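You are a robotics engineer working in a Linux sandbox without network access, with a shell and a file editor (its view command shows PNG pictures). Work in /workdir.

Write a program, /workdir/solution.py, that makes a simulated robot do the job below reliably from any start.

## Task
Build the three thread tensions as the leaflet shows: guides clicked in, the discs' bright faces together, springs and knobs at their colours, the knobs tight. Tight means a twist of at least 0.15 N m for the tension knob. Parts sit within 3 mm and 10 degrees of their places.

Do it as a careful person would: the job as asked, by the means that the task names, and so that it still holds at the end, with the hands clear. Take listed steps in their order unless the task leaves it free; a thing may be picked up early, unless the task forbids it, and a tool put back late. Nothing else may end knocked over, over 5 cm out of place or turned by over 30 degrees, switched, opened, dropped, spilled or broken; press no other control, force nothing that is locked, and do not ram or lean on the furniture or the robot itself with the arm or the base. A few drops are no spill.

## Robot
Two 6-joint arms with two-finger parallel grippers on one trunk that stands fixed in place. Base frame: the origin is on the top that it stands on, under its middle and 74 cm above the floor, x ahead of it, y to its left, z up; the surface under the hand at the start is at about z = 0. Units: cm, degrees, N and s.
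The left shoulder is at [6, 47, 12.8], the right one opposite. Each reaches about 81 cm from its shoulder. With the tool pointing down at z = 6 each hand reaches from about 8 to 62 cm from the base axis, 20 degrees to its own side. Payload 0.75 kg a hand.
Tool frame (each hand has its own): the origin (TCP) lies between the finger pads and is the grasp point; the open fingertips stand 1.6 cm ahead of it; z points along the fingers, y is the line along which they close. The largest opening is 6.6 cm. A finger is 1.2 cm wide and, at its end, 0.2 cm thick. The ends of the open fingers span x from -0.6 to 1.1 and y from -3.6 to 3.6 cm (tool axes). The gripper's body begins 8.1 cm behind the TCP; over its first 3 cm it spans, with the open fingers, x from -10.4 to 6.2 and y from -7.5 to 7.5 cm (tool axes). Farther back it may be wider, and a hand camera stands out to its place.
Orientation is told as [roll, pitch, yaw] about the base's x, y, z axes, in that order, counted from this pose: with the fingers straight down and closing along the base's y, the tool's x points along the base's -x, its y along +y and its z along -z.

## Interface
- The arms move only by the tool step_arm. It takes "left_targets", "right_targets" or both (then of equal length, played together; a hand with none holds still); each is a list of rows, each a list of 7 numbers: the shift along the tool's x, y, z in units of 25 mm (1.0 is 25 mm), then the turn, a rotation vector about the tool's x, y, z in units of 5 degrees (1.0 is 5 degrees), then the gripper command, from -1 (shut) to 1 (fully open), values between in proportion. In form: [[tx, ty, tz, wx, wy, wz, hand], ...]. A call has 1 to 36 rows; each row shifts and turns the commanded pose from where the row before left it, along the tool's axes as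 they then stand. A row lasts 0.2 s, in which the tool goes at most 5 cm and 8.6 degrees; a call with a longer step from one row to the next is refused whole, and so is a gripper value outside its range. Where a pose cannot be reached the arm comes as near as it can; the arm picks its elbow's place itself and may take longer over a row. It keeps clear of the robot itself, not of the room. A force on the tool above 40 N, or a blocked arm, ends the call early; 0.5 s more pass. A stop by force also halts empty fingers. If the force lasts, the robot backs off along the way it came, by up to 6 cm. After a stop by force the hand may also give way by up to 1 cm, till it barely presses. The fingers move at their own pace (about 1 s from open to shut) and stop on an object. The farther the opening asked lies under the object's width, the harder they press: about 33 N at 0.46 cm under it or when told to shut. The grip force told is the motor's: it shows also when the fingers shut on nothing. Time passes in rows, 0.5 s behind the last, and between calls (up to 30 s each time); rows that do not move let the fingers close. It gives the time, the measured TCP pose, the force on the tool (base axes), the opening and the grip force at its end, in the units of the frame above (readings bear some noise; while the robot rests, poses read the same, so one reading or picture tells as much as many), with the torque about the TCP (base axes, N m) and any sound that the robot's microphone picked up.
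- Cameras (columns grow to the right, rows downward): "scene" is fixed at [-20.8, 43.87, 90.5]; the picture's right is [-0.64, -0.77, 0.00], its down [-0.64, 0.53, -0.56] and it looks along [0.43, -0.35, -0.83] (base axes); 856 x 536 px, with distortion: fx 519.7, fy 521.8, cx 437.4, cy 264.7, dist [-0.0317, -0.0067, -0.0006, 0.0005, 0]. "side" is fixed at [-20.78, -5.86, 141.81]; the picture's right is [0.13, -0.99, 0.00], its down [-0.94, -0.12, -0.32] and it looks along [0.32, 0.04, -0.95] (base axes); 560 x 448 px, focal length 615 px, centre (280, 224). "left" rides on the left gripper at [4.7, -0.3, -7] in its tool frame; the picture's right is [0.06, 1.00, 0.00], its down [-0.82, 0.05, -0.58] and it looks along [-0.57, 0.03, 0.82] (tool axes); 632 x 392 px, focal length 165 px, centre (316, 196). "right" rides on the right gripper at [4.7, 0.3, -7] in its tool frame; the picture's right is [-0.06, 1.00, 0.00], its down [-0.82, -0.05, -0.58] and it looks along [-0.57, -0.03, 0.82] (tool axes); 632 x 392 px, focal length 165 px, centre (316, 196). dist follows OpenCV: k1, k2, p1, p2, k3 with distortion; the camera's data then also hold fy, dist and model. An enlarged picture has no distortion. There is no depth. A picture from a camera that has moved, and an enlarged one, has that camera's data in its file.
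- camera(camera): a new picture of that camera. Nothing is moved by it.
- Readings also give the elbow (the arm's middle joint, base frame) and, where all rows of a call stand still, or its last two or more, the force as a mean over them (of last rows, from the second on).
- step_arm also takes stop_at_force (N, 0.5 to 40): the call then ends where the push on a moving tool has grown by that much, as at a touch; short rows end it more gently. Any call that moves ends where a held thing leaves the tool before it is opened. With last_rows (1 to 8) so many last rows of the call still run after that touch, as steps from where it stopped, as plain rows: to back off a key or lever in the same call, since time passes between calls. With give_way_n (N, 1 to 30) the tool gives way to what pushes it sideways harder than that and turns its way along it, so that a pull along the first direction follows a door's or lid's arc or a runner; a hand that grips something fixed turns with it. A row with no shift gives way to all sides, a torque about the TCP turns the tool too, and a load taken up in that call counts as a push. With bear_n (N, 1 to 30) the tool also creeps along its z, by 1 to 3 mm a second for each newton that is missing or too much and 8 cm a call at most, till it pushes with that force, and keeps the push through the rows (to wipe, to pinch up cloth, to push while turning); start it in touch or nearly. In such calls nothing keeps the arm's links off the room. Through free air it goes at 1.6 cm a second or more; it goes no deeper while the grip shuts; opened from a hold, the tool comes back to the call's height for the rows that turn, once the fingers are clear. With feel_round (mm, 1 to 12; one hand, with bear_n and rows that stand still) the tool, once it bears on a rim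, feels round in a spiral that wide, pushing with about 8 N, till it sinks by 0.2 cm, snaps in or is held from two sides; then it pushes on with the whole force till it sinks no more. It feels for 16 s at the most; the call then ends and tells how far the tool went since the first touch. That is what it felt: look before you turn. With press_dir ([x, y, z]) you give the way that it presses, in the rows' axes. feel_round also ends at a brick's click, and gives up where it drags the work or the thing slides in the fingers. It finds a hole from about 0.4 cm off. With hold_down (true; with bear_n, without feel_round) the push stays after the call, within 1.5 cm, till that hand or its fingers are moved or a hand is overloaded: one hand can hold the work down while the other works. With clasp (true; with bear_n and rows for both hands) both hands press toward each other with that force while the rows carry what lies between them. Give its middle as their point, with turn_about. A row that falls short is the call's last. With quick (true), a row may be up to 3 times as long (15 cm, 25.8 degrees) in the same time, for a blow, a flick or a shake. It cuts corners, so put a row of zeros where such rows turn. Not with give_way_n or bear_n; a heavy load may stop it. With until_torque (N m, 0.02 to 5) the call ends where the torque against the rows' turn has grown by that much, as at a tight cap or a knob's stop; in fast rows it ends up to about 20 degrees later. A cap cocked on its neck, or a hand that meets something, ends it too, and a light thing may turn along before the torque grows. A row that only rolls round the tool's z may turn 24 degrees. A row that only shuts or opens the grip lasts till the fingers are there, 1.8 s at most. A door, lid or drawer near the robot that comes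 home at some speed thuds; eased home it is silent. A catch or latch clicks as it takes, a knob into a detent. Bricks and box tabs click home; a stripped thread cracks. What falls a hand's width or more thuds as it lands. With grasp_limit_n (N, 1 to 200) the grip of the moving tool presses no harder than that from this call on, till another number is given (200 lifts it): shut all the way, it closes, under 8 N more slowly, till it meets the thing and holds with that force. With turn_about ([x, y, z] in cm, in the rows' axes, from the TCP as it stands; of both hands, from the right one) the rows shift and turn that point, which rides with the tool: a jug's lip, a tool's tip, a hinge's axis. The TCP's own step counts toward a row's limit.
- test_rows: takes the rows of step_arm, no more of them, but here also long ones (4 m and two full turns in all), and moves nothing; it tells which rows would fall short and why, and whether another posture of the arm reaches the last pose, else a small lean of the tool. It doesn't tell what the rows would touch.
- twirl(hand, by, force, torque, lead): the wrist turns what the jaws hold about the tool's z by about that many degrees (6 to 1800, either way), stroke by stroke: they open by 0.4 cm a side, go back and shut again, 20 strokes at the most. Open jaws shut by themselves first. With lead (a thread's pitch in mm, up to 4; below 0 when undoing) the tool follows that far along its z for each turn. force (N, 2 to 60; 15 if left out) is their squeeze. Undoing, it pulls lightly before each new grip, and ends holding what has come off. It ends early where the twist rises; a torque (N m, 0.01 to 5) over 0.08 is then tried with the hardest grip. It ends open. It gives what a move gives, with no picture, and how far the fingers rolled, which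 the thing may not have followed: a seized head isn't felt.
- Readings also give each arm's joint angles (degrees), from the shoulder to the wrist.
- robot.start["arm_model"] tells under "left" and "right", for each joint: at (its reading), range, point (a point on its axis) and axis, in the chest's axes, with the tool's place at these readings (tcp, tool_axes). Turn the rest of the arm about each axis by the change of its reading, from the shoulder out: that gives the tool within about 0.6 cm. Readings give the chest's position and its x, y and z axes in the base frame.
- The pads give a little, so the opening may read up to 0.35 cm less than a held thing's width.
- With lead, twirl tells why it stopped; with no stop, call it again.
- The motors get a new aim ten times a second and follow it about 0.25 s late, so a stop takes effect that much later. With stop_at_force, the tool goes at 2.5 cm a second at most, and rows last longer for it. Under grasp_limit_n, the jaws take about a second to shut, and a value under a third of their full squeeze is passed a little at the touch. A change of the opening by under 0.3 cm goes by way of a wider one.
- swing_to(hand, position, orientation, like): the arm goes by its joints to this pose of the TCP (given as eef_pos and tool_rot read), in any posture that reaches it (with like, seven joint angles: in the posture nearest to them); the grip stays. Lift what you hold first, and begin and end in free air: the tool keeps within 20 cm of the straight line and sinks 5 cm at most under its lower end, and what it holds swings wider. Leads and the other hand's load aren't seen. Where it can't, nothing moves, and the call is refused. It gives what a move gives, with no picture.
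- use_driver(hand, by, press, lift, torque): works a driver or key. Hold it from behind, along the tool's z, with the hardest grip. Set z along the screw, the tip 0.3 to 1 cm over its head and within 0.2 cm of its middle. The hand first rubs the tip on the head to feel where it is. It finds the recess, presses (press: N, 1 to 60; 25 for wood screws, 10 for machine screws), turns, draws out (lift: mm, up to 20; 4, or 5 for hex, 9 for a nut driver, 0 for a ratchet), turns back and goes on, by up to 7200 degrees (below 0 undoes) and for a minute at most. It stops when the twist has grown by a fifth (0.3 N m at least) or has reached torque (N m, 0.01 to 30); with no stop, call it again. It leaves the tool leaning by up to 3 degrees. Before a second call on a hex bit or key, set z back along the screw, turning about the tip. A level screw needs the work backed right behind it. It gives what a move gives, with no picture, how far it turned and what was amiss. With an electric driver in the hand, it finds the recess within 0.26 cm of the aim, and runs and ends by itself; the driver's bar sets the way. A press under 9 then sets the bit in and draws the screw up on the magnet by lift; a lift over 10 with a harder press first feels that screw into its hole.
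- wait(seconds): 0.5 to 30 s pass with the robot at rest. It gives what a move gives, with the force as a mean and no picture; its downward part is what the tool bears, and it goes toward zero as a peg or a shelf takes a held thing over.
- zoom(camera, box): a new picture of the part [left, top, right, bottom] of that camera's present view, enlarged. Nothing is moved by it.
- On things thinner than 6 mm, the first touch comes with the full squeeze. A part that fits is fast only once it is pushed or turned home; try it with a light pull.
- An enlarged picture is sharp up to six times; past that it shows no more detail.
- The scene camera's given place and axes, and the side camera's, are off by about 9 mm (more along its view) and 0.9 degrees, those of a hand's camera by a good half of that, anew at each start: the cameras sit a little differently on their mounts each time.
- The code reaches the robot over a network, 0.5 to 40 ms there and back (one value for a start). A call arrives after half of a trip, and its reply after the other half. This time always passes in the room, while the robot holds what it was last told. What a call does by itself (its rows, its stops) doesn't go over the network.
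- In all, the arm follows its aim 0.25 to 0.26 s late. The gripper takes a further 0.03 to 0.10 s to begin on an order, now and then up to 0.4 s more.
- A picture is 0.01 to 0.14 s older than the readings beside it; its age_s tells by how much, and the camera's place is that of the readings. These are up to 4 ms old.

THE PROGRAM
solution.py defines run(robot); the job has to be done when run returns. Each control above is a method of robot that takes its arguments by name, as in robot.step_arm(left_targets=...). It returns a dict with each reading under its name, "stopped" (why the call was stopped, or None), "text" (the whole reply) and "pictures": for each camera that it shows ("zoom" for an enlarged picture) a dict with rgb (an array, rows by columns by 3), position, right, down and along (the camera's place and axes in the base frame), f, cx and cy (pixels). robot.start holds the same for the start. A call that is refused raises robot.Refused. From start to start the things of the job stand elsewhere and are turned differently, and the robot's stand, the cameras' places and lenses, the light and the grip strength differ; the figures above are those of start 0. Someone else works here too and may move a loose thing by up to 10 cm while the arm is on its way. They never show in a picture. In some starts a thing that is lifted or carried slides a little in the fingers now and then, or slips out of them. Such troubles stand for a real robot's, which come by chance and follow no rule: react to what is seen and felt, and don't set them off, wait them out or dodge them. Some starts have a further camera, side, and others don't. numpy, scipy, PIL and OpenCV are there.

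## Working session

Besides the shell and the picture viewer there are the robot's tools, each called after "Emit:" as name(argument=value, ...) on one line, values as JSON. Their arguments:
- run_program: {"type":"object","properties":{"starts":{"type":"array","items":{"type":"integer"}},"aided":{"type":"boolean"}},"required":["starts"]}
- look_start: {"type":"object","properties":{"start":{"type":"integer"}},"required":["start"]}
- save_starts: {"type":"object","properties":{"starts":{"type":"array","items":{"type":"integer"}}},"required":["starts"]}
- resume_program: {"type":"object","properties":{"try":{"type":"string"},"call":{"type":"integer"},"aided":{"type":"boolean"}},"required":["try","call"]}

Start 0 reads:
t: 0.0
left_eef_pos: [31.17, 41.41, 32.49]
left_tool_rot: [0.0, 1.0, 0.0]
left_ft_force: [0.3, -0.5, -0.3]
left_moment: [-0.02, 0.01, 0.0]
left_opening: 6.56
left_grip_force: 0.0
left_joint angles: [12.4, -15.8, 0.0, 88.0, 0.2, 108.8, 12.4]
left_elbow: [4.08, 47.59, 43.31]
right_eef_pos: [39.5, -46.96, 20.24]
right_tool_rot: [-0.1, 1.1, -0.2]
right_ft_force: [0.1, -0.6, 0.7]
right_moment: [-0.01, -0.01, 0.0]
right_opening: 6.63
right_grip_force: 0.1
right_joint angles: [0.1, -3.7, 0.0, 99.3, -0.1, 85.6, 0.3]
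right_elbow: [9.69, -46.81, 43.12]
chest position: [0.01, -0.01, 12.8]
chest axes: [[1.0, 0.0, 0.0], [0.0, 1.0, 0.0], [0.0, 0.0, 1.0]]
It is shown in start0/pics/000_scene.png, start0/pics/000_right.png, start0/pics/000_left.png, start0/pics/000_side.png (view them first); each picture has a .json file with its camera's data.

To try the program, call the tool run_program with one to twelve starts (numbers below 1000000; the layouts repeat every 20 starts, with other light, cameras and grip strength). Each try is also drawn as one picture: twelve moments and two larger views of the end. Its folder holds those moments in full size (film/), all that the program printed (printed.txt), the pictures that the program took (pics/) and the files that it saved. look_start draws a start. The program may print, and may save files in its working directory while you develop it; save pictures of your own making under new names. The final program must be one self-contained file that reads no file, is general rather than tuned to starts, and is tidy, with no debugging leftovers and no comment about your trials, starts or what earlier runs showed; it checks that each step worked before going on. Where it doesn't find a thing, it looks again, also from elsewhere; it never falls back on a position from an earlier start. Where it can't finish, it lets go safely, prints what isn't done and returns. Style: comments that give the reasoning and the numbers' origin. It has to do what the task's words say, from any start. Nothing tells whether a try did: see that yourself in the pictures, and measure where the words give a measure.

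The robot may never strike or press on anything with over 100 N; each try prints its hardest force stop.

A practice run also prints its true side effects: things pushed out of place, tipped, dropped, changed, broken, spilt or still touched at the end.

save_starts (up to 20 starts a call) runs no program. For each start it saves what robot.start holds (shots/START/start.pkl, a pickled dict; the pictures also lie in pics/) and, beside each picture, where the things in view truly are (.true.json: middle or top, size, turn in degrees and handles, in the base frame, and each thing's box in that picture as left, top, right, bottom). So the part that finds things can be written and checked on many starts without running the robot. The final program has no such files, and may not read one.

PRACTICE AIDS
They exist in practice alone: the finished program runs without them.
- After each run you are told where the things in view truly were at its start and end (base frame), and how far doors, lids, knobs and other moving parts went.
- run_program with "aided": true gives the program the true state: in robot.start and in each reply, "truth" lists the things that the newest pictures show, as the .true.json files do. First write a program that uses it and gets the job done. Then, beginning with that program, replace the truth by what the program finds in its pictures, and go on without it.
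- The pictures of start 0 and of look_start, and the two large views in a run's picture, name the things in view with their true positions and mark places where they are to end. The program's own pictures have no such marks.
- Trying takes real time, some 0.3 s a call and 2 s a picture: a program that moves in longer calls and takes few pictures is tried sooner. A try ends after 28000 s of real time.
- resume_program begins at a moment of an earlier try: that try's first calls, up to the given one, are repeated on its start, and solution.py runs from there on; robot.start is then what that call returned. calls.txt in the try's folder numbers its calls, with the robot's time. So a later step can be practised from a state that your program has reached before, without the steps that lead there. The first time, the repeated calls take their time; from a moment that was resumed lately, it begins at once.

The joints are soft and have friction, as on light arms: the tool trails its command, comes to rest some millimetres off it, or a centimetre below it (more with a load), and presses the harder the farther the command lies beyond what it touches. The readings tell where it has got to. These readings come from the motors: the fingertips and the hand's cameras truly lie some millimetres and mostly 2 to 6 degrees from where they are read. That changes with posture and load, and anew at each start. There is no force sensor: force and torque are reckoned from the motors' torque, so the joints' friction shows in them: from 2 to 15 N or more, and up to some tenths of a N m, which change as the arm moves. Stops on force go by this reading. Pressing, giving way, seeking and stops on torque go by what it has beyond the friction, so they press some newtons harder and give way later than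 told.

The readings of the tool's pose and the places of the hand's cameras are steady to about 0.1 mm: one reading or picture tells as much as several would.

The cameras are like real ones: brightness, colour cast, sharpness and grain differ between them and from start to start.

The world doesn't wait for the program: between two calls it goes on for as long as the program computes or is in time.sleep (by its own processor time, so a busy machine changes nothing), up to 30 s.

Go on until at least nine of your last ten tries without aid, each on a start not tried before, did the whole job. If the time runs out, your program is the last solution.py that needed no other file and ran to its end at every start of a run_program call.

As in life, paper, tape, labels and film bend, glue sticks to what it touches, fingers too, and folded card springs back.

```bash
cd /workdir; ls -laR . | head -50; cat start0/pics/*.json; nproc; free -g; python3 -c "import cv2, numpy, scipy; print(cv2.__version__, numpy.__version__, scipy.__version__)"
```

```text
.:
total 16
drwxr-xr-x  4 agent agent 4096 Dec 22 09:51 .
drwxr-xr-x 22 root  root  4096 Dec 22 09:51 ..
drwxr-xr-x  2 agent agent 4096 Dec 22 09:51 pics
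drwxr-xr-x  3 agent agent 4096 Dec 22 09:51 start0

./pics:
total 8
drwxr-xr-x 2 agent agent 4096 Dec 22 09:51 .
drwxr-xr-x 4 agent agent 4096 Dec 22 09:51 ..

./start0:
total 12
drwxr-xr-x 3 agent agent 4096 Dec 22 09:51 .
drwxr-xr-x 4 agent agent 4096 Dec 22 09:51 ..
drwxr-xr-x 2 agent agent 4096 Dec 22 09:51 pics

./start0/pics:
total 1556
drwxr-xr-x 2 agent agent   4096 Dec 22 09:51 .
drwxr-xr-x 3 agent agent   4096 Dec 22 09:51 ..
-rw-r--r-- 1 agent agent    192 Jan  1  1970 000_left.json
-rw-r--r-- 1 agent agent 312367 Jan  1  1970 000_left.png
-rw-r--r-- 1 agent agent    195 Jan  1  1970 000_right.json
-rw-r--r-- 1 agent agent 290104 Jan  1  1970 000_right.png
-rw-r--r-- 1 agent agent    275 Jan  1  1970 000_scene.json
-rw-r--r-- 1 agent agent 600323 Jan  1  1970 000_scene.png
-rw-r--r-- 1 agent agent    195 Jan  1  1970 000_side.json
-rw-r--r-- 1 agent agent 359132 Jan  1  1970 000_side.png
{"position": [26.49, 41.12, 39.59], "right": [-0.0583, 0.9983, -0.0], "down": [0.8258, 0.0481, 0.5619], "along": [0.561, 0.0327, -0.8272], "f": 164.6, "cx": 316.0, "cy": 196.0, "age_s": 0.033}{"position": [34.9, -46.67, 27.34], "right": [0.0646, 0.9979, -0.0044], "down": [0.8266, -0.051, 0.5605], "along": [0.559, -0.0398, -0.8282], "f": 164.6, "cx": 316.0, "cy": 196.0, "age_s": 0.035}{"position": [-20.8, 43.87, 90.5], "right": [-0.6371, -0.7708, 0.0], "down": [-0.6403, 0.5292, -0.5568], "along": [0.4292, -0.3547, -0.8306], "f": 519.7, "cx": 437.4, "cy": 264.7, "fy": 521.8, "dist": [-0.0317, -0.0067, -0.0006, 0.0005, 0], "model": "radial", "age_s": 0.045}{"position": [-20.78, -5.86, 141.81], "right": [0.1259, -0.992, 0.0], "down": [-0.9402, -0.1193, -0.319], "along": [0.3165, 0.0402, -0.9477], "f": 615.4, "cx": 280.0, "cy": 224.0, "age_s": 0.048}2
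               total        used        free      shared  buff/cache   available
Mem:               3           0           3           0           0           3
Swap:              0           0           0
4.12.0 2.3.5 1.16.1
```

View /workdir/start0/pics/000_scene.png

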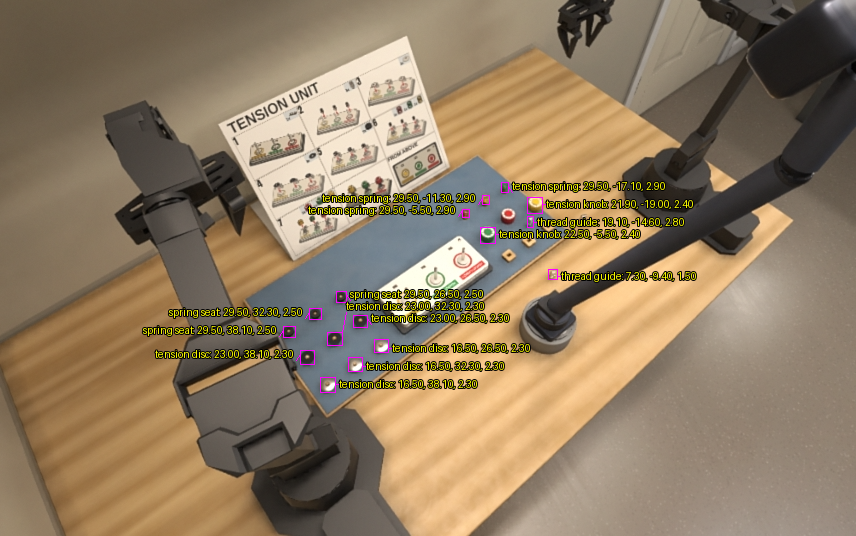

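View /workdir/start0/pics/000_right.png

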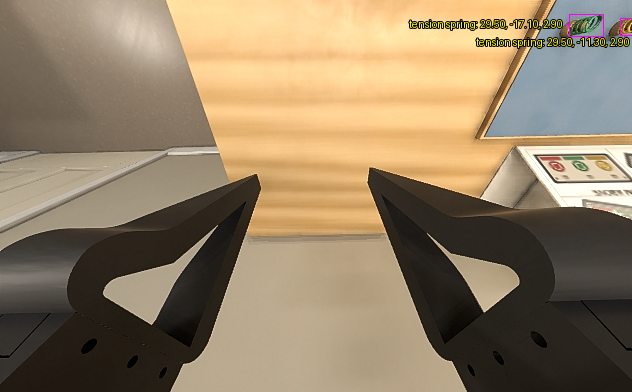

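View /workdir/start0/pics/000_left.png

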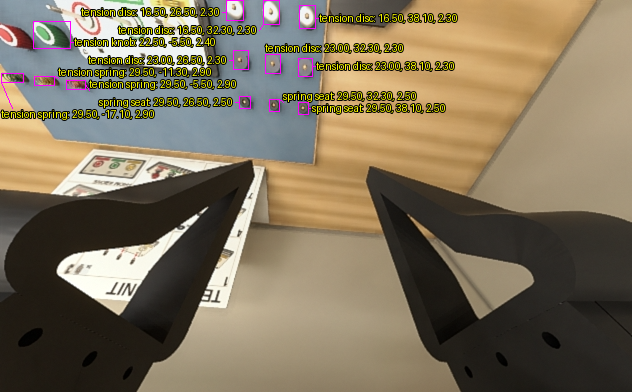

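View /workdir/start0/pics/000_side.png

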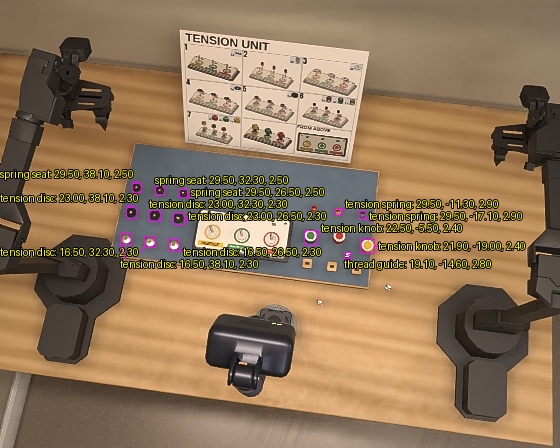

